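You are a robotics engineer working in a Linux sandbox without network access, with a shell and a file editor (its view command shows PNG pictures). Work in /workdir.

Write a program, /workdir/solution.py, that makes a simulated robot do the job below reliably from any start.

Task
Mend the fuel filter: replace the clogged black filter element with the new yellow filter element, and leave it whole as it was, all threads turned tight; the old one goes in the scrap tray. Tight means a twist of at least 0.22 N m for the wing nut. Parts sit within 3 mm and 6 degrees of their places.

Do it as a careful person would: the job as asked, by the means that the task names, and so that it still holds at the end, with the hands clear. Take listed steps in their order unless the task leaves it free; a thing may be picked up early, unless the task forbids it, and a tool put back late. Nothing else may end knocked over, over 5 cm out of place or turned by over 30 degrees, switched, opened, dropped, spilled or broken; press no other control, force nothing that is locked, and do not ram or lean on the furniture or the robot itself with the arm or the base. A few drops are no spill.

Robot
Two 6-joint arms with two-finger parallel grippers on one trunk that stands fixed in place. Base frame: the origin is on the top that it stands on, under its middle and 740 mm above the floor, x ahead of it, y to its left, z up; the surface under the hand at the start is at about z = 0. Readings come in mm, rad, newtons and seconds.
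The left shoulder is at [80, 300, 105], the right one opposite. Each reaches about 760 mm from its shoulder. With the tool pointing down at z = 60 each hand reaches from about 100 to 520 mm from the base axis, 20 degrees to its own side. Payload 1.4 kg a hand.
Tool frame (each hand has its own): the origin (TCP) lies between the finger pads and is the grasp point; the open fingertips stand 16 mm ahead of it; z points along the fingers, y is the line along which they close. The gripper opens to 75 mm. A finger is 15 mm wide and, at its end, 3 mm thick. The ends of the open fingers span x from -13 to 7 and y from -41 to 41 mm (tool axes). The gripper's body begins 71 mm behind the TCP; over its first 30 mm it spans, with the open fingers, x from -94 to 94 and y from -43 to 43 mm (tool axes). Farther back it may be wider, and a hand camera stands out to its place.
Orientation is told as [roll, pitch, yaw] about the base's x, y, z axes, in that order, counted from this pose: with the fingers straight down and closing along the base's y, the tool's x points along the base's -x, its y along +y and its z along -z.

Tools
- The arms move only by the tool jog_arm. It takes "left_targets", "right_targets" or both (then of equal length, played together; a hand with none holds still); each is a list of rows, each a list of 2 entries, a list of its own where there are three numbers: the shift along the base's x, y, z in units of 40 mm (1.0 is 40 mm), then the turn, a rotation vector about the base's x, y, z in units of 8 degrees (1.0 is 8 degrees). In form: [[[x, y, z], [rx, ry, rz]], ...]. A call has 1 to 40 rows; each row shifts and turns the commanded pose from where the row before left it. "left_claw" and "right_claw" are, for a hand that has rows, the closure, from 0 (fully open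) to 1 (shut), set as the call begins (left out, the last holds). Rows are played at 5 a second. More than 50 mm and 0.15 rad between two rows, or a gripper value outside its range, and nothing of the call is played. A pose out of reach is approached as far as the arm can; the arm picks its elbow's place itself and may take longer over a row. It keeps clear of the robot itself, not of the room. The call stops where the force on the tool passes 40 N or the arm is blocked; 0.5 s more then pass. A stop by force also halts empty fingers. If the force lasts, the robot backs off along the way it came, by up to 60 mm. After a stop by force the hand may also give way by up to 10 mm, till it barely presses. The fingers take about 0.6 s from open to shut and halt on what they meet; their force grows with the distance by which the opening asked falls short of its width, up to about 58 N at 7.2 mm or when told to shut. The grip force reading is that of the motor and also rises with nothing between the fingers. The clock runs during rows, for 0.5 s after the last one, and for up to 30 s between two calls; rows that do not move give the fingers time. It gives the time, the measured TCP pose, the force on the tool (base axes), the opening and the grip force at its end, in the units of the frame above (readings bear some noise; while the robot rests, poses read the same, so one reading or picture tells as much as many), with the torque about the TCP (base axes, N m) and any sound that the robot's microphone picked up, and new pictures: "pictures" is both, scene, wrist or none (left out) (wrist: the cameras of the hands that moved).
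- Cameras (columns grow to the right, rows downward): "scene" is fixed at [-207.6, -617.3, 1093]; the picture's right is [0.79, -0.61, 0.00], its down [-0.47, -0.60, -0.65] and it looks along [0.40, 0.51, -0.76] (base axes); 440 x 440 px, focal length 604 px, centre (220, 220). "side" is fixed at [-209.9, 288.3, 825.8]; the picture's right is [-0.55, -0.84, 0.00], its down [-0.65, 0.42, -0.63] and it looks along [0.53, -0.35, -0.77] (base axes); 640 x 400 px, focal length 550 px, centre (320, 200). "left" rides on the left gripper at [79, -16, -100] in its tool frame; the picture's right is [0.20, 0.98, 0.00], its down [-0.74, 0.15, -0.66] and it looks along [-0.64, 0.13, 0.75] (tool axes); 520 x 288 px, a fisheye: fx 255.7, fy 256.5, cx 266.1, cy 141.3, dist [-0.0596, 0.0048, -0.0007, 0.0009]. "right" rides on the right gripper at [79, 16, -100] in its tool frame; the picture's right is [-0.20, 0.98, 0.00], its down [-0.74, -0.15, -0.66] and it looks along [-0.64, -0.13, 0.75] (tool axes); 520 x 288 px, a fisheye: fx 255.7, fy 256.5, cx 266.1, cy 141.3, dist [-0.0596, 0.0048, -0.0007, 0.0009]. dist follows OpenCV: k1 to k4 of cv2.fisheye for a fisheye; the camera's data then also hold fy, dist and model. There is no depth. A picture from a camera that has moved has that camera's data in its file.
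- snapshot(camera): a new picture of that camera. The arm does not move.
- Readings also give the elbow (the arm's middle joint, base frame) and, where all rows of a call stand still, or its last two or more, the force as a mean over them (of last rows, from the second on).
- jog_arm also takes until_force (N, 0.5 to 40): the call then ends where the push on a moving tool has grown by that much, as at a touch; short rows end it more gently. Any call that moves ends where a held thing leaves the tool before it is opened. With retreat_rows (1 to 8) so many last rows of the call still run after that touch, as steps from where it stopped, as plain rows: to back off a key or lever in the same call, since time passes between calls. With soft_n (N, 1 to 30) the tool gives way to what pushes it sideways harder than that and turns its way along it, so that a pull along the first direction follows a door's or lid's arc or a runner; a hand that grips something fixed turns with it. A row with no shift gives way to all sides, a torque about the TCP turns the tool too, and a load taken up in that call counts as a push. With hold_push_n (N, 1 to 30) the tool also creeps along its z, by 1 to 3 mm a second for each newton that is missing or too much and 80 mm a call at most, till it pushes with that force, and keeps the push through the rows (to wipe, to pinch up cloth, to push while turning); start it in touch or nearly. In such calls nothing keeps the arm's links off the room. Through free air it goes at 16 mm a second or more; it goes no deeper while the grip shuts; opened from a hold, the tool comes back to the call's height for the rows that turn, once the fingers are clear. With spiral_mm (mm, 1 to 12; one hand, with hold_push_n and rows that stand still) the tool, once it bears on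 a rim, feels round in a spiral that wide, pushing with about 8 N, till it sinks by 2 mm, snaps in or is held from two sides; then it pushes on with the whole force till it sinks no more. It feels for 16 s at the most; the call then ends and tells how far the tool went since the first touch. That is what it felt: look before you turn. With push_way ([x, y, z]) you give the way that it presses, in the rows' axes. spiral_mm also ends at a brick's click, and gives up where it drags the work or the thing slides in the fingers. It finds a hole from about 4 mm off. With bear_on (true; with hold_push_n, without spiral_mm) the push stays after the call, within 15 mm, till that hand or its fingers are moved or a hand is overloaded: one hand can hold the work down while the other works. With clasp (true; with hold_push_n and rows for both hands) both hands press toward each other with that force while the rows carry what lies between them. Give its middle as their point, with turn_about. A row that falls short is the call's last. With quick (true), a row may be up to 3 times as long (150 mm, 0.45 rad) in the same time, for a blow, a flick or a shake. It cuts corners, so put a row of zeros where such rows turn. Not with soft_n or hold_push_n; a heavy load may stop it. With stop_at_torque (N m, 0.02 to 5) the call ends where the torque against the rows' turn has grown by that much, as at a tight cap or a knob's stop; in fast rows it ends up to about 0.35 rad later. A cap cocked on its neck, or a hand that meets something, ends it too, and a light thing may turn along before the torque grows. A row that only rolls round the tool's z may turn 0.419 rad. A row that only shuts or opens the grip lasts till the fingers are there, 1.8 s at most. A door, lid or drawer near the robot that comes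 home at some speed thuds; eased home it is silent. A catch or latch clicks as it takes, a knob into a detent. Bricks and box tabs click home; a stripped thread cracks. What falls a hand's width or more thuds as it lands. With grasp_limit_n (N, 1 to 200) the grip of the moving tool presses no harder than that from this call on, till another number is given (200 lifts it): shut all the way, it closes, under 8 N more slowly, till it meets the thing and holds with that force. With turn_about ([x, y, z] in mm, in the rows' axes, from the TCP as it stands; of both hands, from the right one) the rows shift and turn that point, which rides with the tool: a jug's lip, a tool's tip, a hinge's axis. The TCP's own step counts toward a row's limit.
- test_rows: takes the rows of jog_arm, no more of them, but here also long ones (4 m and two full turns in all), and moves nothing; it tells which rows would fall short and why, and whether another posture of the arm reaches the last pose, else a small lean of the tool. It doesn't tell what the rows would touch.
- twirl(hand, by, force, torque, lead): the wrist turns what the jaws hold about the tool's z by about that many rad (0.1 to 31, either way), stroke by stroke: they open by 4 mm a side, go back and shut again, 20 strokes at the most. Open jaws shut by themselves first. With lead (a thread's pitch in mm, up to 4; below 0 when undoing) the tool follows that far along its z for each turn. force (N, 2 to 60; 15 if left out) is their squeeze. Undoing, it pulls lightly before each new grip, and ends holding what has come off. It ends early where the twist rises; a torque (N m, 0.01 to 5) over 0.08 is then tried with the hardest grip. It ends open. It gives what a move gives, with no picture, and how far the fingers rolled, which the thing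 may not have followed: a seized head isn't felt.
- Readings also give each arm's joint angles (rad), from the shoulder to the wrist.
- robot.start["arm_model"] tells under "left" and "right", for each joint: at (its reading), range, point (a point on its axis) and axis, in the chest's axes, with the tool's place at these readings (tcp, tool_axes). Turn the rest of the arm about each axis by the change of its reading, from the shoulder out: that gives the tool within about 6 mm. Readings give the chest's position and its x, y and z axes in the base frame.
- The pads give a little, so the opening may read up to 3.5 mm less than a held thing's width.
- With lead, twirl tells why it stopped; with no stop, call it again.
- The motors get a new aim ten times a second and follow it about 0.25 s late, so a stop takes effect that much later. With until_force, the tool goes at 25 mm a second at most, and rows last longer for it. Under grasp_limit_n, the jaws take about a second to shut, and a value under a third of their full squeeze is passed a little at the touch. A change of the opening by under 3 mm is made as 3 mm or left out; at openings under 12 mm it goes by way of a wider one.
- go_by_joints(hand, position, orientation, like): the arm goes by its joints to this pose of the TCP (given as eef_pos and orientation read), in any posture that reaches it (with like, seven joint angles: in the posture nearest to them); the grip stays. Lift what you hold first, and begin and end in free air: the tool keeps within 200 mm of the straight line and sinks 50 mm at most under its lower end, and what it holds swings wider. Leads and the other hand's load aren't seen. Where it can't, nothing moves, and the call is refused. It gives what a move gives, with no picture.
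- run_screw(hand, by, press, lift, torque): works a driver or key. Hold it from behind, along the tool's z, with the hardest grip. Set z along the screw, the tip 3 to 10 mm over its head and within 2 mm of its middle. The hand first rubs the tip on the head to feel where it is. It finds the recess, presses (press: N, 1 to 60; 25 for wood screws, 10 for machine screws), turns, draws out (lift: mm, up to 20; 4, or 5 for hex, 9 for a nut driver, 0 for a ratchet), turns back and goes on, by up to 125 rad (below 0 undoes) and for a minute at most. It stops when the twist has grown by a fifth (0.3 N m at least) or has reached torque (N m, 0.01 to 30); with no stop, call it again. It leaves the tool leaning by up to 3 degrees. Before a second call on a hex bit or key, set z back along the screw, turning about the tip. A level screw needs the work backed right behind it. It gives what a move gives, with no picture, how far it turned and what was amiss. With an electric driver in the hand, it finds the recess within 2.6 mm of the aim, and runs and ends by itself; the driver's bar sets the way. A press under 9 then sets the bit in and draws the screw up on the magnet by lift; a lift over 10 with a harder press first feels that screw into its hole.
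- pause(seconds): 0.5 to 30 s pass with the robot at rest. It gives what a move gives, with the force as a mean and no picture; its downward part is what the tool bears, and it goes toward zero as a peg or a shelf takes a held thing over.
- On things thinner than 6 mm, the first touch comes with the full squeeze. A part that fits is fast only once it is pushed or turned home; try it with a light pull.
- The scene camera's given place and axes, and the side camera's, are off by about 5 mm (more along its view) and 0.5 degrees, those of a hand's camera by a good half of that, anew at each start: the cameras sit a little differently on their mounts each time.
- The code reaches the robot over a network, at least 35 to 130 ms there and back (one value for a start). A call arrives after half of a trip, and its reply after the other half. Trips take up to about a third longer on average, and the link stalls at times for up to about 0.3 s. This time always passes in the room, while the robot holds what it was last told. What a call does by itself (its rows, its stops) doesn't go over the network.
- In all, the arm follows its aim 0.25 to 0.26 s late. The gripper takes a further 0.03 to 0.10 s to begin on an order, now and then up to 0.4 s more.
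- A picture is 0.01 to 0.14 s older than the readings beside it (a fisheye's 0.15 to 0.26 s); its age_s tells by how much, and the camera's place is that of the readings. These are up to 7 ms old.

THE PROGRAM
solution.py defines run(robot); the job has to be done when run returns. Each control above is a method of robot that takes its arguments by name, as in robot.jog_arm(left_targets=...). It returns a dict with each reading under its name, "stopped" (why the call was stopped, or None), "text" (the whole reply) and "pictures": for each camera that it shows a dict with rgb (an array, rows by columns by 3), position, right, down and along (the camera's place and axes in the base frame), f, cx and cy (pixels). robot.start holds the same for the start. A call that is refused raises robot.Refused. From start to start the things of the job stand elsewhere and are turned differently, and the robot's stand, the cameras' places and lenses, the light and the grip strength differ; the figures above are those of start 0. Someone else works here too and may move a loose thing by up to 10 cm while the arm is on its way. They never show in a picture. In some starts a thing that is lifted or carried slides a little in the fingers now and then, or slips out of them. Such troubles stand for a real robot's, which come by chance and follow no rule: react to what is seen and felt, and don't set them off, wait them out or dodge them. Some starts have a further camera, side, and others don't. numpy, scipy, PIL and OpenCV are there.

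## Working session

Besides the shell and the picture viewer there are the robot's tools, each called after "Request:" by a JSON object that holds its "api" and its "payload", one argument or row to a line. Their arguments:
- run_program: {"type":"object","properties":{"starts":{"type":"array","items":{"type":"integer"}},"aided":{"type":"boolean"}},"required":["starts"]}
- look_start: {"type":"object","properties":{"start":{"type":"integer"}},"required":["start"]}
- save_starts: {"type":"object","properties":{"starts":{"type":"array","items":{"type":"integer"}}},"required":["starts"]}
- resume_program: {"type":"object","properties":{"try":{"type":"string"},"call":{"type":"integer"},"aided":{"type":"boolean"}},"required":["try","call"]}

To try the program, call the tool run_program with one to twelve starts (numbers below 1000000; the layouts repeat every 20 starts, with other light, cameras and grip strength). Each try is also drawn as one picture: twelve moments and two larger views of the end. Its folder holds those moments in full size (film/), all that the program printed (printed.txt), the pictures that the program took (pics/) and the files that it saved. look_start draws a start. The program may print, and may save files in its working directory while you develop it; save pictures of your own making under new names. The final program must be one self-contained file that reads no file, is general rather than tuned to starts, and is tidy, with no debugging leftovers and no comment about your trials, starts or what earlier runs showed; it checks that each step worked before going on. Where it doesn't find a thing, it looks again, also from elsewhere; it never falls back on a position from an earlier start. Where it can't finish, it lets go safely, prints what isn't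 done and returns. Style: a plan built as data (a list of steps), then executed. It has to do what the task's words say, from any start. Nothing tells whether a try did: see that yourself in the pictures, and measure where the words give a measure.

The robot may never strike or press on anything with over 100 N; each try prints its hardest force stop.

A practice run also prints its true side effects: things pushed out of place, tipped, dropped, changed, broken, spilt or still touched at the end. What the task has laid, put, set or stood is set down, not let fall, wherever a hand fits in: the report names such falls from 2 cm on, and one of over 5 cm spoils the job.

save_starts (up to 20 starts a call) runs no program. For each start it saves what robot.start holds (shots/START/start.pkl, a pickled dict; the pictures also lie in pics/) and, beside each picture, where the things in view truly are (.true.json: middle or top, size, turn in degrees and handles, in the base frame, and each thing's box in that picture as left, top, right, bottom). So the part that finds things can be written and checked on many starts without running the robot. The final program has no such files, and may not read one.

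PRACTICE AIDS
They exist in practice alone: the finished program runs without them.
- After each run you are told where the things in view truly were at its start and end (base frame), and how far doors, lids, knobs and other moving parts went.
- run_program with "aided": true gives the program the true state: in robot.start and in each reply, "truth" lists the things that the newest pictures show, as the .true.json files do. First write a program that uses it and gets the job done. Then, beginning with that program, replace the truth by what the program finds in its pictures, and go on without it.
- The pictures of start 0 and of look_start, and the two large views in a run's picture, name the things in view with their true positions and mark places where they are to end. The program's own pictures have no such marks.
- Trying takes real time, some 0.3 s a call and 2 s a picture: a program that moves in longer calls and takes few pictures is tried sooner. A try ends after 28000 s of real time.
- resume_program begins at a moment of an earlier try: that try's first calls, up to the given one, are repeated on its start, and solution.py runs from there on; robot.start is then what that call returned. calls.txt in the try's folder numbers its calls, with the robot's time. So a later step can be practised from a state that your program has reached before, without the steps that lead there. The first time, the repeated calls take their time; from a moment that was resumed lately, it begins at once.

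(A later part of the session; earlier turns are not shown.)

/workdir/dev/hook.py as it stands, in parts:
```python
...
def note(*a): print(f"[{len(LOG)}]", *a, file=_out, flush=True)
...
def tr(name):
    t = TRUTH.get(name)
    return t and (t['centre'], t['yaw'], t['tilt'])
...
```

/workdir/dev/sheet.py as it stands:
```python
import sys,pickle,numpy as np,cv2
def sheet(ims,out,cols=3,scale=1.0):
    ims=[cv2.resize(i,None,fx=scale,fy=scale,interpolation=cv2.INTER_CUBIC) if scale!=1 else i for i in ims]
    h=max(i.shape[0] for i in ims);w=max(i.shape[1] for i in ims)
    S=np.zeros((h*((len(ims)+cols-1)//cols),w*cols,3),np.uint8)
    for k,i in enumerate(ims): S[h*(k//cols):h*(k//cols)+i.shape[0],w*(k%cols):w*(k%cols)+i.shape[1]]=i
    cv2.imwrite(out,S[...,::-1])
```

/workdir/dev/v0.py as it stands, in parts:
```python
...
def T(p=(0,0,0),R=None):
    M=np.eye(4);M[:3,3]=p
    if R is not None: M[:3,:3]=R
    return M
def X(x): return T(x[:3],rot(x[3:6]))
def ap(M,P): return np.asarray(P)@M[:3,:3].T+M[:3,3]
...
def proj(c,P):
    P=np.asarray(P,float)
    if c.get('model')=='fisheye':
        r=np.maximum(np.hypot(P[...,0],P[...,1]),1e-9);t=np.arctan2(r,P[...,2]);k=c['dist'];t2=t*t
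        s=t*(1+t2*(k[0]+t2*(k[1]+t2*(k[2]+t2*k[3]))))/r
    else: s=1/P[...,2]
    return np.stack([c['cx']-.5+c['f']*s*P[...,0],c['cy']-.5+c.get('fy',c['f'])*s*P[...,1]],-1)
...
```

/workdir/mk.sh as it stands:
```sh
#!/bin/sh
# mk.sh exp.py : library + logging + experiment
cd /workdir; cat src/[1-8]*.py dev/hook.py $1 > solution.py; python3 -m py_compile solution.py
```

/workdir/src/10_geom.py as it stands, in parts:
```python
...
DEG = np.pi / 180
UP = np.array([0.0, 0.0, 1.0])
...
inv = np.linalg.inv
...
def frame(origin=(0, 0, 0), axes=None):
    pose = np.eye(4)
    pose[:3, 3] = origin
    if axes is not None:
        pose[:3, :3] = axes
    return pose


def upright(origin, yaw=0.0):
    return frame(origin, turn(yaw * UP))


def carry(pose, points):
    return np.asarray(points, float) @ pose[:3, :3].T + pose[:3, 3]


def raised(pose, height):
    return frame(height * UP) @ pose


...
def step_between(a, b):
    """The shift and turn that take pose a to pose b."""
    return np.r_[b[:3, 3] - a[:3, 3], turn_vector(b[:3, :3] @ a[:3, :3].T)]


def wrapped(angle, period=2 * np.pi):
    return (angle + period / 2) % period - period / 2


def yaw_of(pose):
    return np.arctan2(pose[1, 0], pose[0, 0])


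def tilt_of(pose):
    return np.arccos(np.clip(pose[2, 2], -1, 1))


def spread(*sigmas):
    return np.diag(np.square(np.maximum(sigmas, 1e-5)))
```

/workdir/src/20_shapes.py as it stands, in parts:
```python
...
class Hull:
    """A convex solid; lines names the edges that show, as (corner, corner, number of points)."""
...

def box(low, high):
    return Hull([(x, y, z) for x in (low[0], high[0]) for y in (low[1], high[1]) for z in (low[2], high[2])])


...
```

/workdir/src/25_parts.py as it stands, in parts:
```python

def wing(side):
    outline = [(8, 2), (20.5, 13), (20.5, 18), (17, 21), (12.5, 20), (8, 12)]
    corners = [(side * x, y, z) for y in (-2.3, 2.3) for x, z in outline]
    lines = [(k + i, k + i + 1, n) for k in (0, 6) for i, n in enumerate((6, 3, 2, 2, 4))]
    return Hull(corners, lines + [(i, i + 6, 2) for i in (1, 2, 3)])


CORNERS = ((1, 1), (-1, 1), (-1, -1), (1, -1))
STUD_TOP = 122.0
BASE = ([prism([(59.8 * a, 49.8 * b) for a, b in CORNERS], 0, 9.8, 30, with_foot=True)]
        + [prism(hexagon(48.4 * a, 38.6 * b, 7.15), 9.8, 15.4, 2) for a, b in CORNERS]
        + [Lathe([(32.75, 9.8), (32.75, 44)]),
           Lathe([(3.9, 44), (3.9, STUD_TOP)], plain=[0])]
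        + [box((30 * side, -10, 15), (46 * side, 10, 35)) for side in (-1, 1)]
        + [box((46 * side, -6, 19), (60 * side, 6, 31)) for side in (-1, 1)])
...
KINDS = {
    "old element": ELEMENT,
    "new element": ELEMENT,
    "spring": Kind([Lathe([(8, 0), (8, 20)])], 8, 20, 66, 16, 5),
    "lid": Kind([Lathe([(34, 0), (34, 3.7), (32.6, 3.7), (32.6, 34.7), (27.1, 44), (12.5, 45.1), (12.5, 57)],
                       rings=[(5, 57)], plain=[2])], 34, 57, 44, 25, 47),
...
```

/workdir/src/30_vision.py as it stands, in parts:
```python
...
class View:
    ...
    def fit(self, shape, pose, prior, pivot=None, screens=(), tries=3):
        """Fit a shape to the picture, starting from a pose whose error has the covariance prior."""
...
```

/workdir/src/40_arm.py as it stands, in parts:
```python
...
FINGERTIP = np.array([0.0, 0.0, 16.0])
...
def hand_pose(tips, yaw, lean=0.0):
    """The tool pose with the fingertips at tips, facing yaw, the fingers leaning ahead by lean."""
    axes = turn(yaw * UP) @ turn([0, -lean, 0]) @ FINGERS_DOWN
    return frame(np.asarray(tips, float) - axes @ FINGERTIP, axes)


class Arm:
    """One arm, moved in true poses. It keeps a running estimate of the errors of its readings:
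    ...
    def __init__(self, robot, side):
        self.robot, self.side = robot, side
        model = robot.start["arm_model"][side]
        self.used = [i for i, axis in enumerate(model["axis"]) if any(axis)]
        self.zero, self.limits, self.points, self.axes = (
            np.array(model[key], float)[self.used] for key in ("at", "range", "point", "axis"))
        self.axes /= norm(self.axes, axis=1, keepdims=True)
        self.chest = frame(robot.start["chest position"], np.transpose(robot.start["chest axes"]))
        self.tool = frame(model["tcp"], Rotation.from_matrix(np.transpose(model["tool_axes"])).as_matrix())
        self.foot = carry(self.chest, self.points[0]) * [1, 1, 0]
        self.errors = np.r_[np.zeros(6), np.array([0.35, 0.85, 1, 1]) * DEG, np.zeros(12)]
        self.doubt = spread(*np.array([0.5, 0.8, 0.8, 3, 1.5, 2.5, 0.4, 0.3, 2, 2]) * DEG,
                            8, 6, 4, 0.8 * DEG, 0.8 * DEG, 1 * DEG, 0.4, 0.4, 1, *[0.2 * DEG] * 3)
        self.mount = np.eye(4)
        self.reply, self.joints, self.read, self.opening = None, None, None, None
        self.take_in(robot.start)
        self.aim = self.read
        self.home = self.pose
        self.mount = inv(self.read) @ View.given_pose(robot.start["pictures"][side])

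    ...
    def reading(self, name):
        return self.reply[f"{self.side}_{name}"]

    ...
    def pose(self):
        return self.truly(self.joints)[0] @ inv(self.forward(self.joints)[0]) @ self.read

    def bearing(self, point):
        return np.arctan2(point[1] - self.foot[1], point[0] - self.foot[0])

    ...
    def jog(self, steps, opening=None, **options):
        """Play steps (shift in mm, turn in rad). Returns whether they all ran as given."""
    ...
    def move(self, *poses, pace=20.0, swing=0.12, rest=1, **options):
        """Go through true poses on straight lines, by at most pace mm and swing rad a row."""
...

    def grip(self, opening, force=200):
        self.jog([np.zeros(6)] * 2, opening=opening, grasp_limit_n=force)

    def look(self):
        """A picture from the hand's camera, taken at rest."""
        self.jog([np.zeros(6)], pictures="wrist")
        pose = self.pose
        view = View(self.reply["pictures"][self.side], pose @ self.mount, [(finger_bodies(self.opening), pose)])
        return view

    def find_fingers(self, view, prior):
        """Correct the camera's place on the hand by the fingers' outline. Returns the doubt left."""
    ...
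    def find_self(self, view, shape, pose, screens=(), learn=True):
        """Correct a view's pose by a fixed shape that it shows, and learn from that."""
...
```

Request:
{"api": "run_program", "payload": {
  "starts": [0],
  "aided": true
}}

```text
start 0: the program ran to its end; ended at 320 s after 159 calls; force stops 0; side effects: none; picture: runs/005_start0/film.png
truly, at the start (base frame, mm): yellow filter element middle [287.0, 200.0, 25.0], turned -48.0 degrees; filter lid middle [248.0, 41.0, 73.0], turned -87.0 degrees; nylon sealing washer middle [248.0, 41.0, 105.0], turned -87.0 degrees; wing nut middle [248.0, 41.0, 120.0], turned -87.0 degrees; scrap top [290.0, -111.0, 4.0], turned -75.0 degrees; delivery valve middle [340.0, -279.0, 23.0], turned -87.0 degrees; copper washer middle [342.0, -330.0, 21.0], turned -87.0 degrees; pump barrel middle [337.0, -223.0, 36.0], turned -87.0 degrees; valve spring middle [344.0, -380.0, 22.0], turned -87.0 degrees; delivery valve middle [295.0, -281.0, 23.0], turned -87.0 degrees; copper washer middle [297.0, -333.0, 21.0], turned -87.0 degrees; pump barrel middle [292.0, -225.0, 36.0], turned -87.0 degrees; valve spring middle [300.0, -382.0, 22.0], turned -87.0 degrees; parts board middle [273.0, -304.0, 22.0], turned -87.0 degrees; delivery valve middle [250.0, -283.0, 23.0], turned -87.0 degrees; copper washer middle [252.0, -335.0, 21.0], turned -87.0 degrees
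truly, at the end (base frame, mm): yellow filter element middle [287.0, 200.0, 25.0], turned -48.0 degrees; filter lid middle [248.0, 41.0, 73.0], turned -87.0 degrees; nylon sealing washer middle [248.0, 41.0, 105.0], turned -87.0 degrees; wing nut middle [248.0, 41.0, 124.0], turned -166.0 degrees; scrap top [290.0, -111.0, 4.0], turned -75.0 degrees; delivery valve middle [340.0, -279.0, 23.0], turned -87.0 degrees; copper washer middle [342.0, -330.0, 21.0], turned -87.0 degrees; pump barrel middle [337.0, -223.0, 36.0], turned -87.0 degrees; valve spring middle [344.0, -380.0, 22.0], turned -87.0 degrees; delivery valve middle [295.0, -281.0, 23.0], turned -87.0 degrees; copper washer middle [297.0, -333.0, 21.0], turned -87.0 degrees; pump barrel middle [292.0, -225.0, 36.0], turned -87.0 degrees; valve spring middle [300.0, -382.0, 22.0], turned -87.0 degrees; parts board middle [273.0, -304.0, 22.0], turned -87.0 degrees; delivery valve middle [250.0, -283.0, 23.0], turned -87.0 degrees; copper washer middle [252.0, -335.0, 21.0], turned -87.0 degrees
```

```bash
cd /workdir; cat runs/005_start0/out.txt
```

```text
[4] mount [ 77.3  -14.83 -99.9 ] 0.8316625988359713
[6] mount [ 77.38 -14.65 -99.92] 0.7315395275668618
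[8] mount [  77.44  -14.66 -100.04] 0.8079567814711227
[10] cal [ 3.1   9.41 -5.17  2.    2.41  0.09] 0.46 nut [ -0.02  -0.08 109.39] -85.1 0.38 ([248.0, 41.0, 120.0], -87.0, 0)
[12] cal [-0.33  0.04 -0.01 -0.06  0.03 -0.06] 0.46 nut [ -0.02  -0.08 109.6 ] -84.8 0.42 ([248.0, 41.0, 120.0], -87.0, 0)
[14] cal [-1.38 -0.49  0.17 -0.01  0.17 -0.11] 0.51 nut [ -0.2   -0.13 109.48] -85.3 0.43 ([248.0, 41.0, 120.0], -87.0, 0)
[16] cal [-1.24 -0.36  0.5   0.06  0.14 -0.14] 0.51 nut [ -0.13  -0.23 109.76] -85.7 0.50 ([248.0, 41.0, 120.0], -87.0, 0)
[18] cal [-0.01  0.17  0.43 -0.07 -0.11  0.05] 0.60 nut [  0.06  -0.02 109.27] -87.2 0.43 ([248.0, 41.0, 120.0], -87.0, 0)
[20] cal [-0.9  -0.33  0.11  0.03  0.15 -0.15] 0.52 nut [ -0.06  -0.12 109.43] -85.9 0.44 ([248.0, 41.0, 120.0], -87.0, 0)
[22] cal [-0.36 -0.6   0.7   0.02 -0.39 -0.11] 0.54 nut [  0.08  -0.04 109.03] -89.4 0.45 ([248.0, 41.0, 120.0], -87.0, 0)
[24] cal [ 0.91  0.85  0.13  0.05 -0.03  0.12] 0.57 nut [ -0.04  -0.06 109.08] -86.2 0.42 ([248.0, 41.0, 120.0], -87.0, 0)
[24] [-0.12 -0.01 -0.7  -2.13 -0.27 -0.72  0.35  0.71  0.36  1.01] [-10.4   -0.18   3.03   0.57  -0.65   0.68] [ 0.2  -0.1  -0.19 -0.15 -0.21  0.02]
[32] plain [-0.29  1.06 -0.08 -0.08  0.11 -0.03] [0.88 1.28 1.38 0.18 0.14 0.17]
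[40] rest8 [-0.81  0.59  0.87 -0.17  0.07  0.04] [0.64 0.64 1.47 0.2  0.16 0.09]
[56] dither3 [ 0.29  0.85  0.01 -0.02  0.02  0.05] [0.61 0.54 0.42 0.12 0.08 0.11]
[72] dither1.5 [ 0.28  1.13  0.07 -0.03 -0.06  0.12] [0.4  0.42 0.49 0.13 0.07 0.11]
[88] dither5 [ 0.36  1.01  0.62 -0.06 -0.07 -0.  ] [0.5  0.44 0.5  0.11 0.08 0.09]
[104] circle [ 0.64  1.3   0.8   0.05 -0.05  0.27] [0.22 0.35 0.64 0.07 0.05 0.05]
[107] pre [0.02 0.24 0.06 0.05 0.05 0.02] 0.51 nut [  0.17   0.07 109.14] -85.1 0.43 ([248.0, 41.0, 120.0], -87.0, 0)
[108] grip 16.9 [ 0.37  0.55 -0.31 -0.13  0.28  0.36] [-2.7, 1.9, -0.6] [0.13, -0.09, 0.04]
[109] turned 16.3 [ 0.8  -0.33 -0.27 -0.38 -0.28 -0.73] [-0.4, 0.9, -1.1] [-0.15, 0.07, -0.01]
[110] turned 16.0 [ 1.23 -0.29 -0.35 -0.42 -0.38 -1.03] [-0.7, -0.5, -1.6] [0.18, 0.17, -0.08]
[111] turned 16.0 [ 1.6  -0.32 -0.34 -0.23 -0.5  -0.81] [-1.8, 2.1, -0.6] [0.05, -0.01, -0.04]
[112] turned 16.0 [ 1.91 -0.35 -0.25  0.04 -0.37 -0.59] [1.6, -1.2, 1.0] [0.02, 0.05, -0.05]
[113] turned 16.0 [ 1.63 -0.1  -0.28  0.13 -0.24 -0.54] [0.1, -1.1, 0.4] [0.17, -0.1, -0.09]
[114] turned 16.0 [ 1.67  0.1  -0.15  0.26 -0.32 -0.77] [-1.7, 0.3, -0.6] [0.03, -0.12, -0.1]
[115] turned 16.0 [ 1.62  0.54 -0.16  0.32 -0.5  -0.61] [1.5, -1.8, 1.4] [0.17, 0.03, -0.1]
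[116] turned 16.0 [ 1.18  1.29  0.06  0.28 -0.67 -0.45] [-1.0, 0.7, 1.1] [0.18, 0.04, -0.09]
[120] pre [-0.01 -0.67  0.21 -0.01 -0.14 -0.12] 0.53 nut [ -0.09   0.11 109.37] 36.5 0.33 ([248.0, 41.0, 120.0], 15.0, 0)
[121] grip 16.1 [ 2.27  1.09  0.74 -0.19  0.19  0.18] [-0.6, -1.5, 0.2] [0.0, -0.13, -0.03]
[122] turned 16.1 [-0.79 -0.69  1.21  0.1   0.23 -0.81] [-0.3, -2.3, 1.4] [0.12, -0.14, -0.05]
[126] pre [ 0.04 -0.27  0.11 -0.05 -0.08 -0.07] 0.55 nut [ -0.11   0.12 109.99] -145.6 0.35 ([248.0, 41.0, 121.0], -167.0, 0)
[127] grip 16.1 [ 1.31  0.68  0.63 -0.25  0.16  0.2 ] [-0.4, -0.8, 1.3] [-0.17, -0.11, -0.05]
[128] turned 16.1 [-0.15 -0.66  1.31 -0.03  0.33 -0.17] [3.4, -3.9, 2.8] [0.13, 0.18, -0.08]
[132] pre [-0.13 -0.02 -0.09  0.01 -0.   -0.03] 0.53 nut [ -0.03   0.02 110.65] 34.5 0.35 ([248.0, 41.0, 121.0], 14.0, 0)
[133] grip 16.1 [ 0.9   0.54  0.69 -0.03  0.11  0.17] [-0.6, 0.1, 0.7] [0.08, -0.02, 0.02]
[134] turned 16.1 [-0.56 -0.09  1.04  0.23 -0.13 -0.57] [4.0, -8.4, 2.9] [0.17, -0.03, -0.12]
[138] pre [-0.06 -0.2   0.26 -0.06 -0.05 -0.04] 0.53 nut [ -0.03   0.08 111.08] -145.3 0.32 ([248.0, 41.0, 122.0], -166.0, 0)
[139] grip 16.1 [ 0.42  0.22 -0.07  0.16  0.34  0.19] [-1.2, 3.5, -0.2] [0.14, -0.01, 0.06]
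[140] turned 16.1 [ 0.17 -0.19  0.45 -0.05 -0.13 -0.23] [1.3, -1.6, 2.3] [0.01, 0.04, -0.04]
[144] pre [-0.19 -0.25  0.07  0.01 -0.02 -0.06] 0.55 nut [ -0.03   0.06 111.85] 35.3 0.33 ([248.0, 41.0, 122.0], 15.0, 0)
[145] grip 16.1 [ 0.63  0.05  0.57 -0.11  0.07  0.26] [0.8, -0.8, 0.2] [-0.1, -0.05, -0.04]
[146] turned 16.1 [ 0.39 -0.11  0.79  0.28  0.11 -0.55] [0.5, -0.9, 2.4] [-0.13, -0.08, -0.02]
[150] pre [-0.07 -0.16  0.16 -0.   -0.03 -0.06] 0.55 nut [ -0.05   0.12 112.4 ] -142.5 0.31 ([248.0, 41.0, 123.0], -166.0, 0)
[151] grip 16.1 [ 1.36  0.47  0.77 -0.    0.2   0.42] [0.0, -0.5, -0.6] [0.08, 0.02, 0.04]
[152] turned 16.1 [ 0.01 -0.31  1.37  0.01  0.19 -0.89] [0.5, -2.5, 2.4] [0.26, -0.03, -0.08]
[156] pre [ 0.18 -0.12  0.03 -0.03 -0.07 -0.04] 0.58 nut [ -0.1    0.1  112.96] 37.0 0.32 ([248.0, 41.0, 124.0], 14.0, 0)
[157] grip 16.1 [0.78 0.08 1.67 0.17 0.24 0.26] [-1.2, 1.0, -0.2] [-0.11, -0.05, -0.01]
[158] turned 16.1 [ 0.31 -0.4   2.01  0.26 -0.06 -0.59] [-0.9, 1.2, 1.4] [0.07, -0.04, -0.09]
[159] cpu 2.3297971900000003
```

```bash
cd /workdir; cat > dev/t5.py <<'E'
from v1 import *
G,V=pickle.load(open('dev/ba.pkl','rb'))
def camF(v,x): p=v['t'][:3,3];return inv(v['F'])@T(p)@X(x)@T(-p)@v['M']
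def q(v):
    d=camF(v,v['x'])[:3,3]-[0,0,120];return -abs(d[1])/(d@d)
ims=[]
for v in sorted([v for v in V if v['sc']>.4 and '40, 0, 0' not in v['tag']],key=q)[:6]:
    M=camF(v,v['x']);y=2.3*np.sign(M[1,3])
    zz,xx=np.mgrid[27:-4:-1/12,-24:24:1/12]
    uv=proj(v['c'],ap(inv(M),np.stack([xx,xx*0+y,zz+109.2],-1))).astype(np.float32)
    im=cv2.remap(v['c']['rgb'],uv,None,cv2.INTER_CUBIC)
    for x in range(-20,21,5):
        for z in range(0,26,5): cv2.circle(im,((x+24)*12,(27-z)*12),2,(255,0,255),-1)
    ims.append(im)
sheet(ims,'pics/a.png',3)
E
python3 dev/t5.py
```

```text
(no output)
```

View /workdir/pics/a.png

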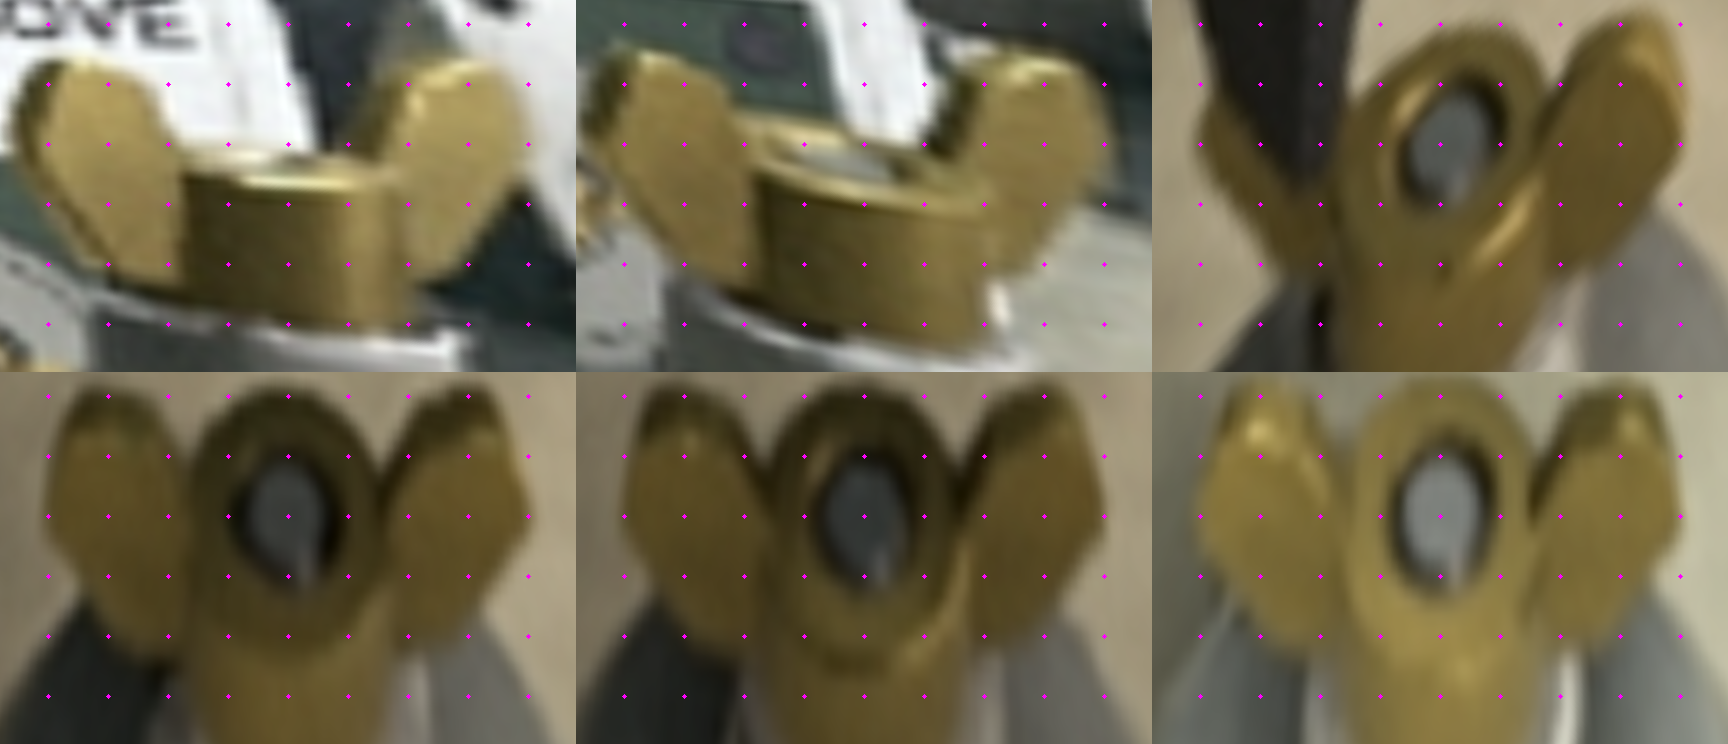

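```bash
cd /workdir; python3 - <<'E'
import re
s=open('src/25_parts.py').read()
a=s.index('def wing');b=s.index('CORNERS')
s=s[:a]+'''def wing(side):
    outline = [(8.3, 3.5), (12, 3.5), (14, 5.5), (20.2, 14.5), (19, 19), (16, 21.2), (12, 19.5), (8.3, 13.5)]
    corners = [(side * x, y, z) for y in (-1.8, 1.8) for x, z in outline]
    lines = [(k + i, k + i + 1, n) for k in (0, 8) for i, n in enumerate((2, 2, 7, 3, 3, 3, 4))]
    return Hull(corners, lines + [(i, i + 8, 2) for i in (3, 4, 5)])


'''+s[b:]
open('src/25_parts.py','w').write(s)
s=open('src/20_shapes.py').read()
s=s.replace('''def box(low''','''class Placed:
    """A whole shape at a pose, as one solid of a larger shape."""

    def __init__(self, shape, pose):
        self.shape, self.pose, self.back = shape, pose, inv(pose)

    def edges(self, eye):
        return [(carry(self.pose, points), tangents @ self.pose[:3, :3].T)
                for solid in self.shape for points, tangents in solid.edges(carry(self.back, eye))]

    def hides(self, points, eye):
        return np.any([solid.hides(carry(self.back, points), carry(self.back, eye)) for solid in self.shape], 0)


def box(low''')
open('src/20_shapes.py','w').write(s)
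s=open('src/40_arm.py').read()
s=s.replace('''    def grip(self''','''    def nudge(self, step, size=2.0):
        """A small, exact step. It ends in a shrinking circle, which frees the joints from their friction."""
        share = np.arange(8) / 8
        circle = size * (1 - share) * np.exp(4j * np.pi * share)
        offsets = np.c_[circle.real, circle.imag, np.zeros((8, 4))]
        return self.jog(list(np.diff(np.vstack([np.zeros(6), step + offsets, step, step]), axis=0)))

    def grip(self''')
open('src/40_arm.py','w').write(s)
E
cat > dev/e2.py <<'E'
class X: pass
def setup(robot):
    s=X();t=TRUTH['filter lid'];s.F=upright([*t['centre'][:2],0],t['yaw']*DEG);s.c=c=s.F[:3,3]
    s.a=a=Arm(robot,'left' if c[1]>0 else 'right');s.az=az=a.bearing(c);s.u=u=np.array([np.cos(az),np.sin(az),0])
    s.on=['lid','washer'];s.P={k:raised(s.F,KINDS[k].seat) for k in KINDS}
    a.move(hand_pose(a.foot+[220,0,150],0,.05))
    a.move(hand_pose(c-110*u+150*UP,az,.05))
    pr=spread(3,3,3,*[.3*DEG]*3)
    for w in (75,25,55):
        a.grip(w);v=a.look();pr=a.find_fingers(v,pr)
    for dr,z,y,l in ((-60,150,0,.05),(0,165,0,.2),(0,142,1.4,.1),(0,142,-1.4,.1),(0,142,0,.1)):
        a.move(hand_pose(c+dr*u+z*UP,az+y,l));see(s,'wing nut')
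    return s
def fixed(s): return BASE+[Placed(KINDS[k].shape,frame(KINDS[k].seat*UP)) for k in s.on]
def see(s,k,pr=(.3,.3,1,.01,.01,.1)):
    v=s.a.look();K=KINDS[k];W=fixed(s);f=s.a.find_self(v,W,s.F,[(K.shape,s.P[k])])
    g=max([v.fit(K.shape,s.P[k]@upright([0,0,0],y),spread(*pr),screens=[(W,s.F)]) for y in (np.arange(-3,4)*.17 if k=='wing nut' else [0])],key=lambda f:f.score)
    note(k,dg(f.step),'%.2f'%f.score,'at',g.pose[:3,3]-s.c,'%.1f %.1f %.2f'%(yaw_of(g.pose)/DEG,tilt_of(g.pose)/DEG,g.score),tr(k))
    s.P[k]=upright([*s.c[:2],g.pose[2,3]],yaw_of(g.pose))
    return v
def st(a,tag): note(tag,a.opening,dg(step_between(a.aim,a.read)),a.reading('contact_force'),a.reading('wrist_torque'))
def down(s,k,xy,lean,hold):
    a=s.a;az=a.bearing(xy)
    a.move(hand_pose([*xy,carry(a.pose,FINGERTIP)[2]],az,lean));a.move(hand_pose([*xy,hold+8],az,lean));a.look()
    for z in np.arange(4,-5.1,-1.5):
        a.move(hand_pose([*xy,hold+z],az,lean),rest=3);note('  down',z,'%.1f'%(carry(a.pose,FINGERTIP)[2]-hold),a.reading('mean force'))
    a.move(hand_pose([*xy,hold],az,lean));a.grip(KINDS[k].width+20);a.look()
    a.move(hand_pose([*xy,hold+40],az,lean));a.look();note(tr(k))
    a.move(hand_pose([*xy,150],az,lean),hand_pose(s.c+150*UP,s.az,lean))
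def main(robot):
    s=setup(robot);a=s.a;c=s.c;az=s.az;lean=.06
    for k in range(26):
        nut=s.P['wing nut']
        y0=az+wrapped(yaw_of(nut)-az+.5,np.pi)-.5;y1=az+np.pi/2
        z=nut[2,3]+2.5
        now=az+wrapped(yaw_of(a.pose)+np.pi-az)
        a.move(*[hand_pose(c+(z if k else 142)*UP,y,lean) for y in np.linspace(now,y0,10)[1:]],opening=58,swing=.4,quick=True)
        if not k: a.move(hand_pose(c+z*UP,y0,lean),pace=8)
        a.grip(0,200 if k==0 else 30)
        ys=np.linspace(y0,y1,25)[1:]
        a.move(*[hand_pose(c+(z+(y-y0)/2/np.pi*1.25)*UP,y,lean) for y in ys],swing=.145)
        s.P['wing nut']=upright(nut[:3,3]+.6*UP,yaw_of(nut)+y1-y0)
        if nut[2,3]>116:
            z0=a.read[2,3];a.jog([np.r_[0,0,2,0,0,0]]*3+[np.zeros(6)]*2);up=a.read[2,3]-z0;note('pull',up,a.reading('mean force'))
            if up>3.5: break
            a.jog([np.r_[0,0,-2,0,0,0]]*3)
        a.grip(58);see(s,'wing nut')
    s.P['wing nut']=raised(s.P['wing nut'],up);see(s,'wing nut',(1,1,2,.03,.03,.1))
    a.move(hand_pose(c+135*UP,y1,lean),hand_pose(c+135*UP,az,lean));a.look()
    down(s,'wing nut',[170,150],lean,2.5)
    s.on=['lid']
    for k,xy,lean in (('washer',[220,220],.06),('lid',[230,330],.2)):
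        K=KINDS[k]
        a.move(hand_pose(c+(K.seat+K.hold+1)*UP,az,lean),opening=45,pace=10);a.nudge(np.zeros(6));see(s,k)
        a.grip(0,25);st(a,'grip');see(s,k)
        a.move(hand_pose(c+(128+K.hold)*UP,az,lean),pace=5);st(a,'lift');s.P[k]=raised(s.F,127);see(s,k,(2,2,2,.05,.05,0))
        down(s,k,xy,lean,K.hold+1);s.on=[]
    for dr,z,y,l in ((-60,150,0,.05),(0,135,0,.05),(0,135,1.4,.05),(0,135,-1.4,.05),(0,135,0,.05),(0,100,0,.05),(-50,100,0,.3),(-30,80,0,.75),(-30,105,0,.75),(-60,150,0,.05)):
        a.move(hand_pose(c+dr*s.u+z*UP,az+y,l),opening=75);see(s,'old element',(.5,.5,3,.01,.01,0))
    note([t for t in TRUTH.values() if abs(t.get('centre',[0,0])[1]-c[1])<10])
    _pk.dump((a.errors,a.doubt,a.mount),open('state.pkl','wb'))
E
./mk.sh dev/e2.py
cat > dev/lib.py <<'E'
import glob,pickle,sys,os
exec(''.join(open(f).read() for f in sorted(glob.glob('/workdir/src/[1-8]*.py'))))
sys.path.insert(0,'/workdir/dev')
from sheet import sheet
np.set_printoptions(precision=2,suppress=True,linewidth=200)
def load(run):
    d=pickle.load(open(f'/workdir/runs/{run}/log.pkl','rb'))
    for k,kw,r in d['log']:
        for p in r['pictures'].values(): p['rgb']=cv2.imdecode(p['rgb'],1)
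    return d
def pic(d,call,fish=True):
    if call is None: return d['start']['pictures']['scene']
    return [p for p in d['log'][call][2]['pictures'].values() if ('dist' in p)==fish][0]
def draw(rgb,us,box=(150,0,400,190),k=2.4,label=''):
    im=cv2.resize(rgb[box[1]:box[3],box[0]:box[2]],None,fx=k,fy=k,interpolation=cv2.INTER_CUBIC)
    im=np.clip(im*max(1,220/np.percentile(im,98)),0,255).astype(np.uint8)
    for u,col in zip(us,[(255,0,255),(0,255,255),(0,255,0),(255,128,0)]*5):
        for p in (u-box[:2]+.5)*k-.5: cv2.circle(im,(int(round(p[0])),int(round(p[1]))),1 if k>3 else 0,col,-1)
    cv2.putText(im,label,(4,14),0,.5,(0,0,0),3);cv2.putText(im,label,(4,14),0,.5,(255,255,0),1)
    return im
def over(d,call,fits=True,**kw):
    best={}
    for f in d['fits']:
        if f['call']==call and f['score']>=best.get(f['name'],{'score':-1})['score']: best[f['name']]=f
    p=list(d['log'][call][2]['pictures'].values())[0]
    return draw(p['rgb'],[f['px'] for f in best.values()] if fits else [],label=f'{call+1} '+' '.join('%s %.2f'%(k,f['score']) for k,f in best.items()),**kw)
def calls(d): return [i for i,(k,kw,r) in enumerate(d['log']) if r['pictures']]
def dg(s): return np.r_[s[:3], s[3:] / DEG]
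E
```

```text
(no output)
```

Request:
{"api": "run_program", "payload": {
  "starts": [0],
  "aided": true
}}

```text
start 0: the program ran to its end; ended at 346 s after 168 calls; force stops 0; side effects: none; picture: runs/006_start0/film.png
truly, at the start (base frame, mm): yellow filter element middle [287.0, 200.0, 25.0], turned -48.0 degrees; filter lid middle [248.0, 41.0, 73.0], turned -87.0 degrees; nylon sealing washer middle [248.0, 41.0, 105.0], turned -87.0 degrees; wing nut middle [248.0, 41.0, 120.0], turned -87.0 degrees; scrap top [290.0, -111.0, 4.0], turned -75.0 degrees; delivery valve middle [340.0, -279.0, 23.0], turned -87.0 degrees; copper washer middle [342.0, -330.0, 21.0], turned -87.0 degrees; pump barrel middle [337.0, -223.0, 36.0], turned -87.0 degrees; valve spring middle [344.0, -380.0, 22.0], turned -87.0 degrees; delivery valve middle [295.0, -281.0, 23.0], turned -87.0 degrees; copper washer middle [297.0, -333.0, 21.0], turned -87.0 degrees; pump barrel middle [292.0, -225.0, 36.0], turned -87.0 degrees; valve spring middle [300.0, -382.0, 22.0], turned -87.0 degrees; parts board middle [273.0, -304.0, 22.0], turned -87.0 degrees; delivery valve middle [250.0, -283.0, 23.0], turned -87.0 degrees; copper washer middle [252.0, -335.0, 21.0], turned -87.0 degrees
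truly, at the end (base frame, mm): yellow filter element middle [287.0, 200.0, 25.0], turned -48.0 degrees; element spring middle [248.0, 41.0, 76.0], turned -87.0 degrees; filter lid middle [234.0, 333.0, 29.0], turned -26.0 degrees; nylon sealing washer middle [222.0, 222.0, 4.0], turned -65.0 degrees; wing nut middle [174.0, 153.0, 10.0], turned -56.0 degrees; clogged black filter element middle [248.0, 41.0, 43.0], turned -87.0 degrees; scrap top [290.0, -111.0, 4.0], turned -75.0 degrees; delivery valve middle [340.0, -279.0, 23.0], turned -87.0 degrees; copper washer middle [342.0, -330.0, 21.0], turned -87.0 degrees; pump barrel middle [337.0, -223.0, 36.0], turned -87.0 degrees; valve spring middle [344.0, -380.0, 22.0], turned -87.0 degrees; delivery valve middle [295.0, -281.0, 23.0], turned -87.0 degrees; copper washer middle [297.0, -333.0, 21.0], turned -87.0 degrees; pump barrel middle [292.0, -225.0, 36.0], turned -87.0 degrees; valve spring middle [300.0, -382.0, 22.0], turned -87.0 degrees; parts board middle [273.0, -304.0, 22.0], turned -87.0 degrees
```

```bash
cd /workdir; sed -n '6,8p;16,200p' runs/006_start0/out.txt
```

```text
[24] wing nut [ 0.09 -0.4   0.52 -0.03  0.1   0.06] 0.62 at [  0.08   0.04 109.79] 35.7 0.2 0.47 ([248.0, 41.0, 120.0], 35.0, 0)
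[29] wing nut [-1.23 -0.72  0.2  -0.03  0.12 -0.12] 0.64 at [ -0.01   0.06 110.3 ] -147.3 0.1 0.47 ([248.0, 41.0, 121.0], -148.0, 0)
[34] wing nut [-0.17  0.05  0.26 -0.04  0.01  0.01] 0.64 at [  0.05  -0.07 111.04] 32.0 0.3 0.41 ([248.0, 41.0, 121.0], 32.0, 0)
[74] wing nut [ 0.15 -0.03  0.13 -0.   -0.    0.05] 0.65 at [  0.11  -0.1  115.78] 33.1 0.2 0.40 ([248.0, 41.0, 126.0], 33.0, 0)
[79] wing nut [ 0.05 -0.04 -0.01  0.03 -0.04  0.01] 0.65 at [  0.05  -0.01 116.59] -145.4 0.1 0.39 ([248.0, 41.0, 127.0], -147.0, 0)
[83] pull 4.900000000000006 [-1.35, 0.92, -1.94]
[84] wing nut [ 0.28  0.28  0.01  0.05 -0.01  0.05] 0.64 at [ -0.23   0.13 122.01] 32.6 0.7 0.48 ([248.0, 41.0, 132.0], 32.0, 1)
[90]   down 4.0 3.0 [-0.11, 0.03, 0.97]
[91]   down 2.5 2.3 [-0.2, -0.33, 0.85]
[92]   down 1.0 0.9 [-0.92, 0.89, 1.29]
[93]   down -0.5 0.8 [0.36, -1.32, 2.29]
[94]   down -2.0 0.8 [-0.58, 1.23, 4.51]
[95]   down -3.5 0.7 [-0.88, 0.79, 6.95]
[96]   down -5.0 0.7 [-0.74, 0.21, 7.2]
[101] ([174.0, 153.0, 10.0], -56.0, 0)
[105] washer [-1.17 -0.18 -0.11 -0.05  0.13 -0.16] 0.59 at [  0.03   0.24 100.59] -87.0 0.2 0.56 None
[106] grip 21.5 [-0.31  1.64 -0.22 -0.18  0.12 -0.09] [-1.0, 0.3, -0.7] [-0.03, 0.02, 0.0]
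[107] washer [ 0.33  0.39 -0.35  0.07  0.05 -0.03] 0.59 at [  0.    -0.15 101.63] -87.0 0.0 0.40 None
[108] lift 21.5 [ 0.21  1.33 -2.11 -0.31 -0.02 -0.07] [-0.1, -0.1, -0.2] [-0.06, 0.0, -0.02]
[109] washer [ 0.31  0.79 -0.11  0.12  0.05  0.02] 0.61 at [  0.15  -1.11 125.59] -87.0 3.5 0.43 None
[113]   down 4.0 4.2 [-0.09, 0.05, 1.13]
[114]   down 2.5 3.4 [0.0, 0.02, 0.91]
[115]   down 1.0 3.2 [-0.43, 0.52, 3.15]
[116]   down -0.5 1.1 [0.11, 0.36, 2.69]
[117]   down -2.0 0.6 [-0.13, 0.5, 4.89]
[118]   down -3.5 0.6 [-0.43, 0.51, 7.06]
[119]   down -5.0 0.6 [-0.36, 1.09, 7.87]
[124] None
[128] lid [-0.29  0.04 -0.04  0.04  0.05 -0.03] 0.52 at [ 0.36  0.07 43.55] -87.0 0.2 0.49 None
[129] grip 23.6 [-0.08  1.84 -0.85  0.09  0.31 -0.18] [-0.1, 0.4, 0.5] [-0.04, 0.03, 0.01]
[130] lid [ 0.2   0.23  0.    0.06 -0.01  0.01] 0.52 at [ 0.56  0.2  43.83] -87.0 0.3 0.56 None
[131] lift 23.6 [-0.18  1.63 -2.26  0.27  0.44 -0.17] [-1.2, 1.6, -3.4] [-0.03, 0.0, -0.02]
[132] lid [ 0.14  0.19  0.14  0.02 -0.04 -0.01] 0.49 at [  0.36   0.45 125.24] -87.0 0.2 0.57 None
[136]   down 4.0 3.3 [0.04, 0.24, 0.81]
[137]   down 2.5 1.2 [1.32, 0.19, 0.11]
[138]   down 1.0 -0.1 [1.03, 0.7, 1.08]
[139]   down -0.5 -0.1 [1.06, 1.14, 2.08]
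[140]   down -2.0 -0.2 [1.21, 0.81, 3.29]
[141]   down -3.5 -0.3 [1.31, 0.92, 5.67]
[142]   down -5.0 -0.4 [1.3, 0.42, 7.67]
[147] None
[150] old element [-0.19 -0.39  0.2  -0.05 -0.02 -0.06] 0.44 at [ 0.22  0.08 17.14] -87.0 0.2 0.56 None
[152] old element [-1.01 -0.51  0.2  -0.03  0.07 -0.15] 0.53 at [ 0.08  0.07 17.83] -87.0 0.3 0.58 None
[154] old element [ 0.18  0.37  0.14  0.04 -0.02  0.07] 0.44 at [ 0.23  0.04 17.67] -87.0 0.3 0.54 None
[156] old element [-0.18  0.01  0.32 -0.11  0.04 -0.03] 0.51 at [-0.09  0.28 18.53] -87.0 0.5 0.35 None
[158] old element [ 0.12  0.3   0.15  0.06 -0.03  0.08] 0.53 at [ 0.18  0.05 17.88] -87.0 0.2 0.58 None
[160] old element [ 0.1   0.33  0.06  0.03 -0.    0.02] 0.54 at [-0.03  0.18 18.3 ] -87.0 0.7 0.55 None
[162] old element [ 0.05 -0.65 -0.19 -0.04 -0.02 -0.  ] 0.44 at [ 0.05 -0.2  17.6 ] -87.0 0.3 0.48 None
[164] old element [-0.37 -0.28 -1.05  0.07  0.1  -0.03] 0.42 at [ 0.13 -0.25 18.62] -87.0 0.3 0.53 None
[166] old element [-0.52  0.23 -0.44  0.14  0.07  0.02] 0.40 at [ 0.24 -0.02 18.43] -87.0 0.2 0.51 None
[168] old element [-0.23 -0.54  0.11 -0.1  -0.   -0.07] 0.42 at [ 0.04  0.03 17.64] -87.0 0.1 0.57 None
[168] [{'name': 'clogged black filter element', 'centre': [248.0, 41.0, 43.0], 'size': [54.0, 54.0, 50.0], 'yaw': -87.0, 'tilt': 0, 'foot_top_z': [18.0, 68.0]}, {'name': 'element spring', 'centre': [248.0, 41.0, 76.0], 'size': [18.0, 18.0, 16.0], 'yaw': -87.0, 'tilt': 0, 'foot_top_z': [68.0, 84.0]}]
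[168] cpu 6.114533262999999
```

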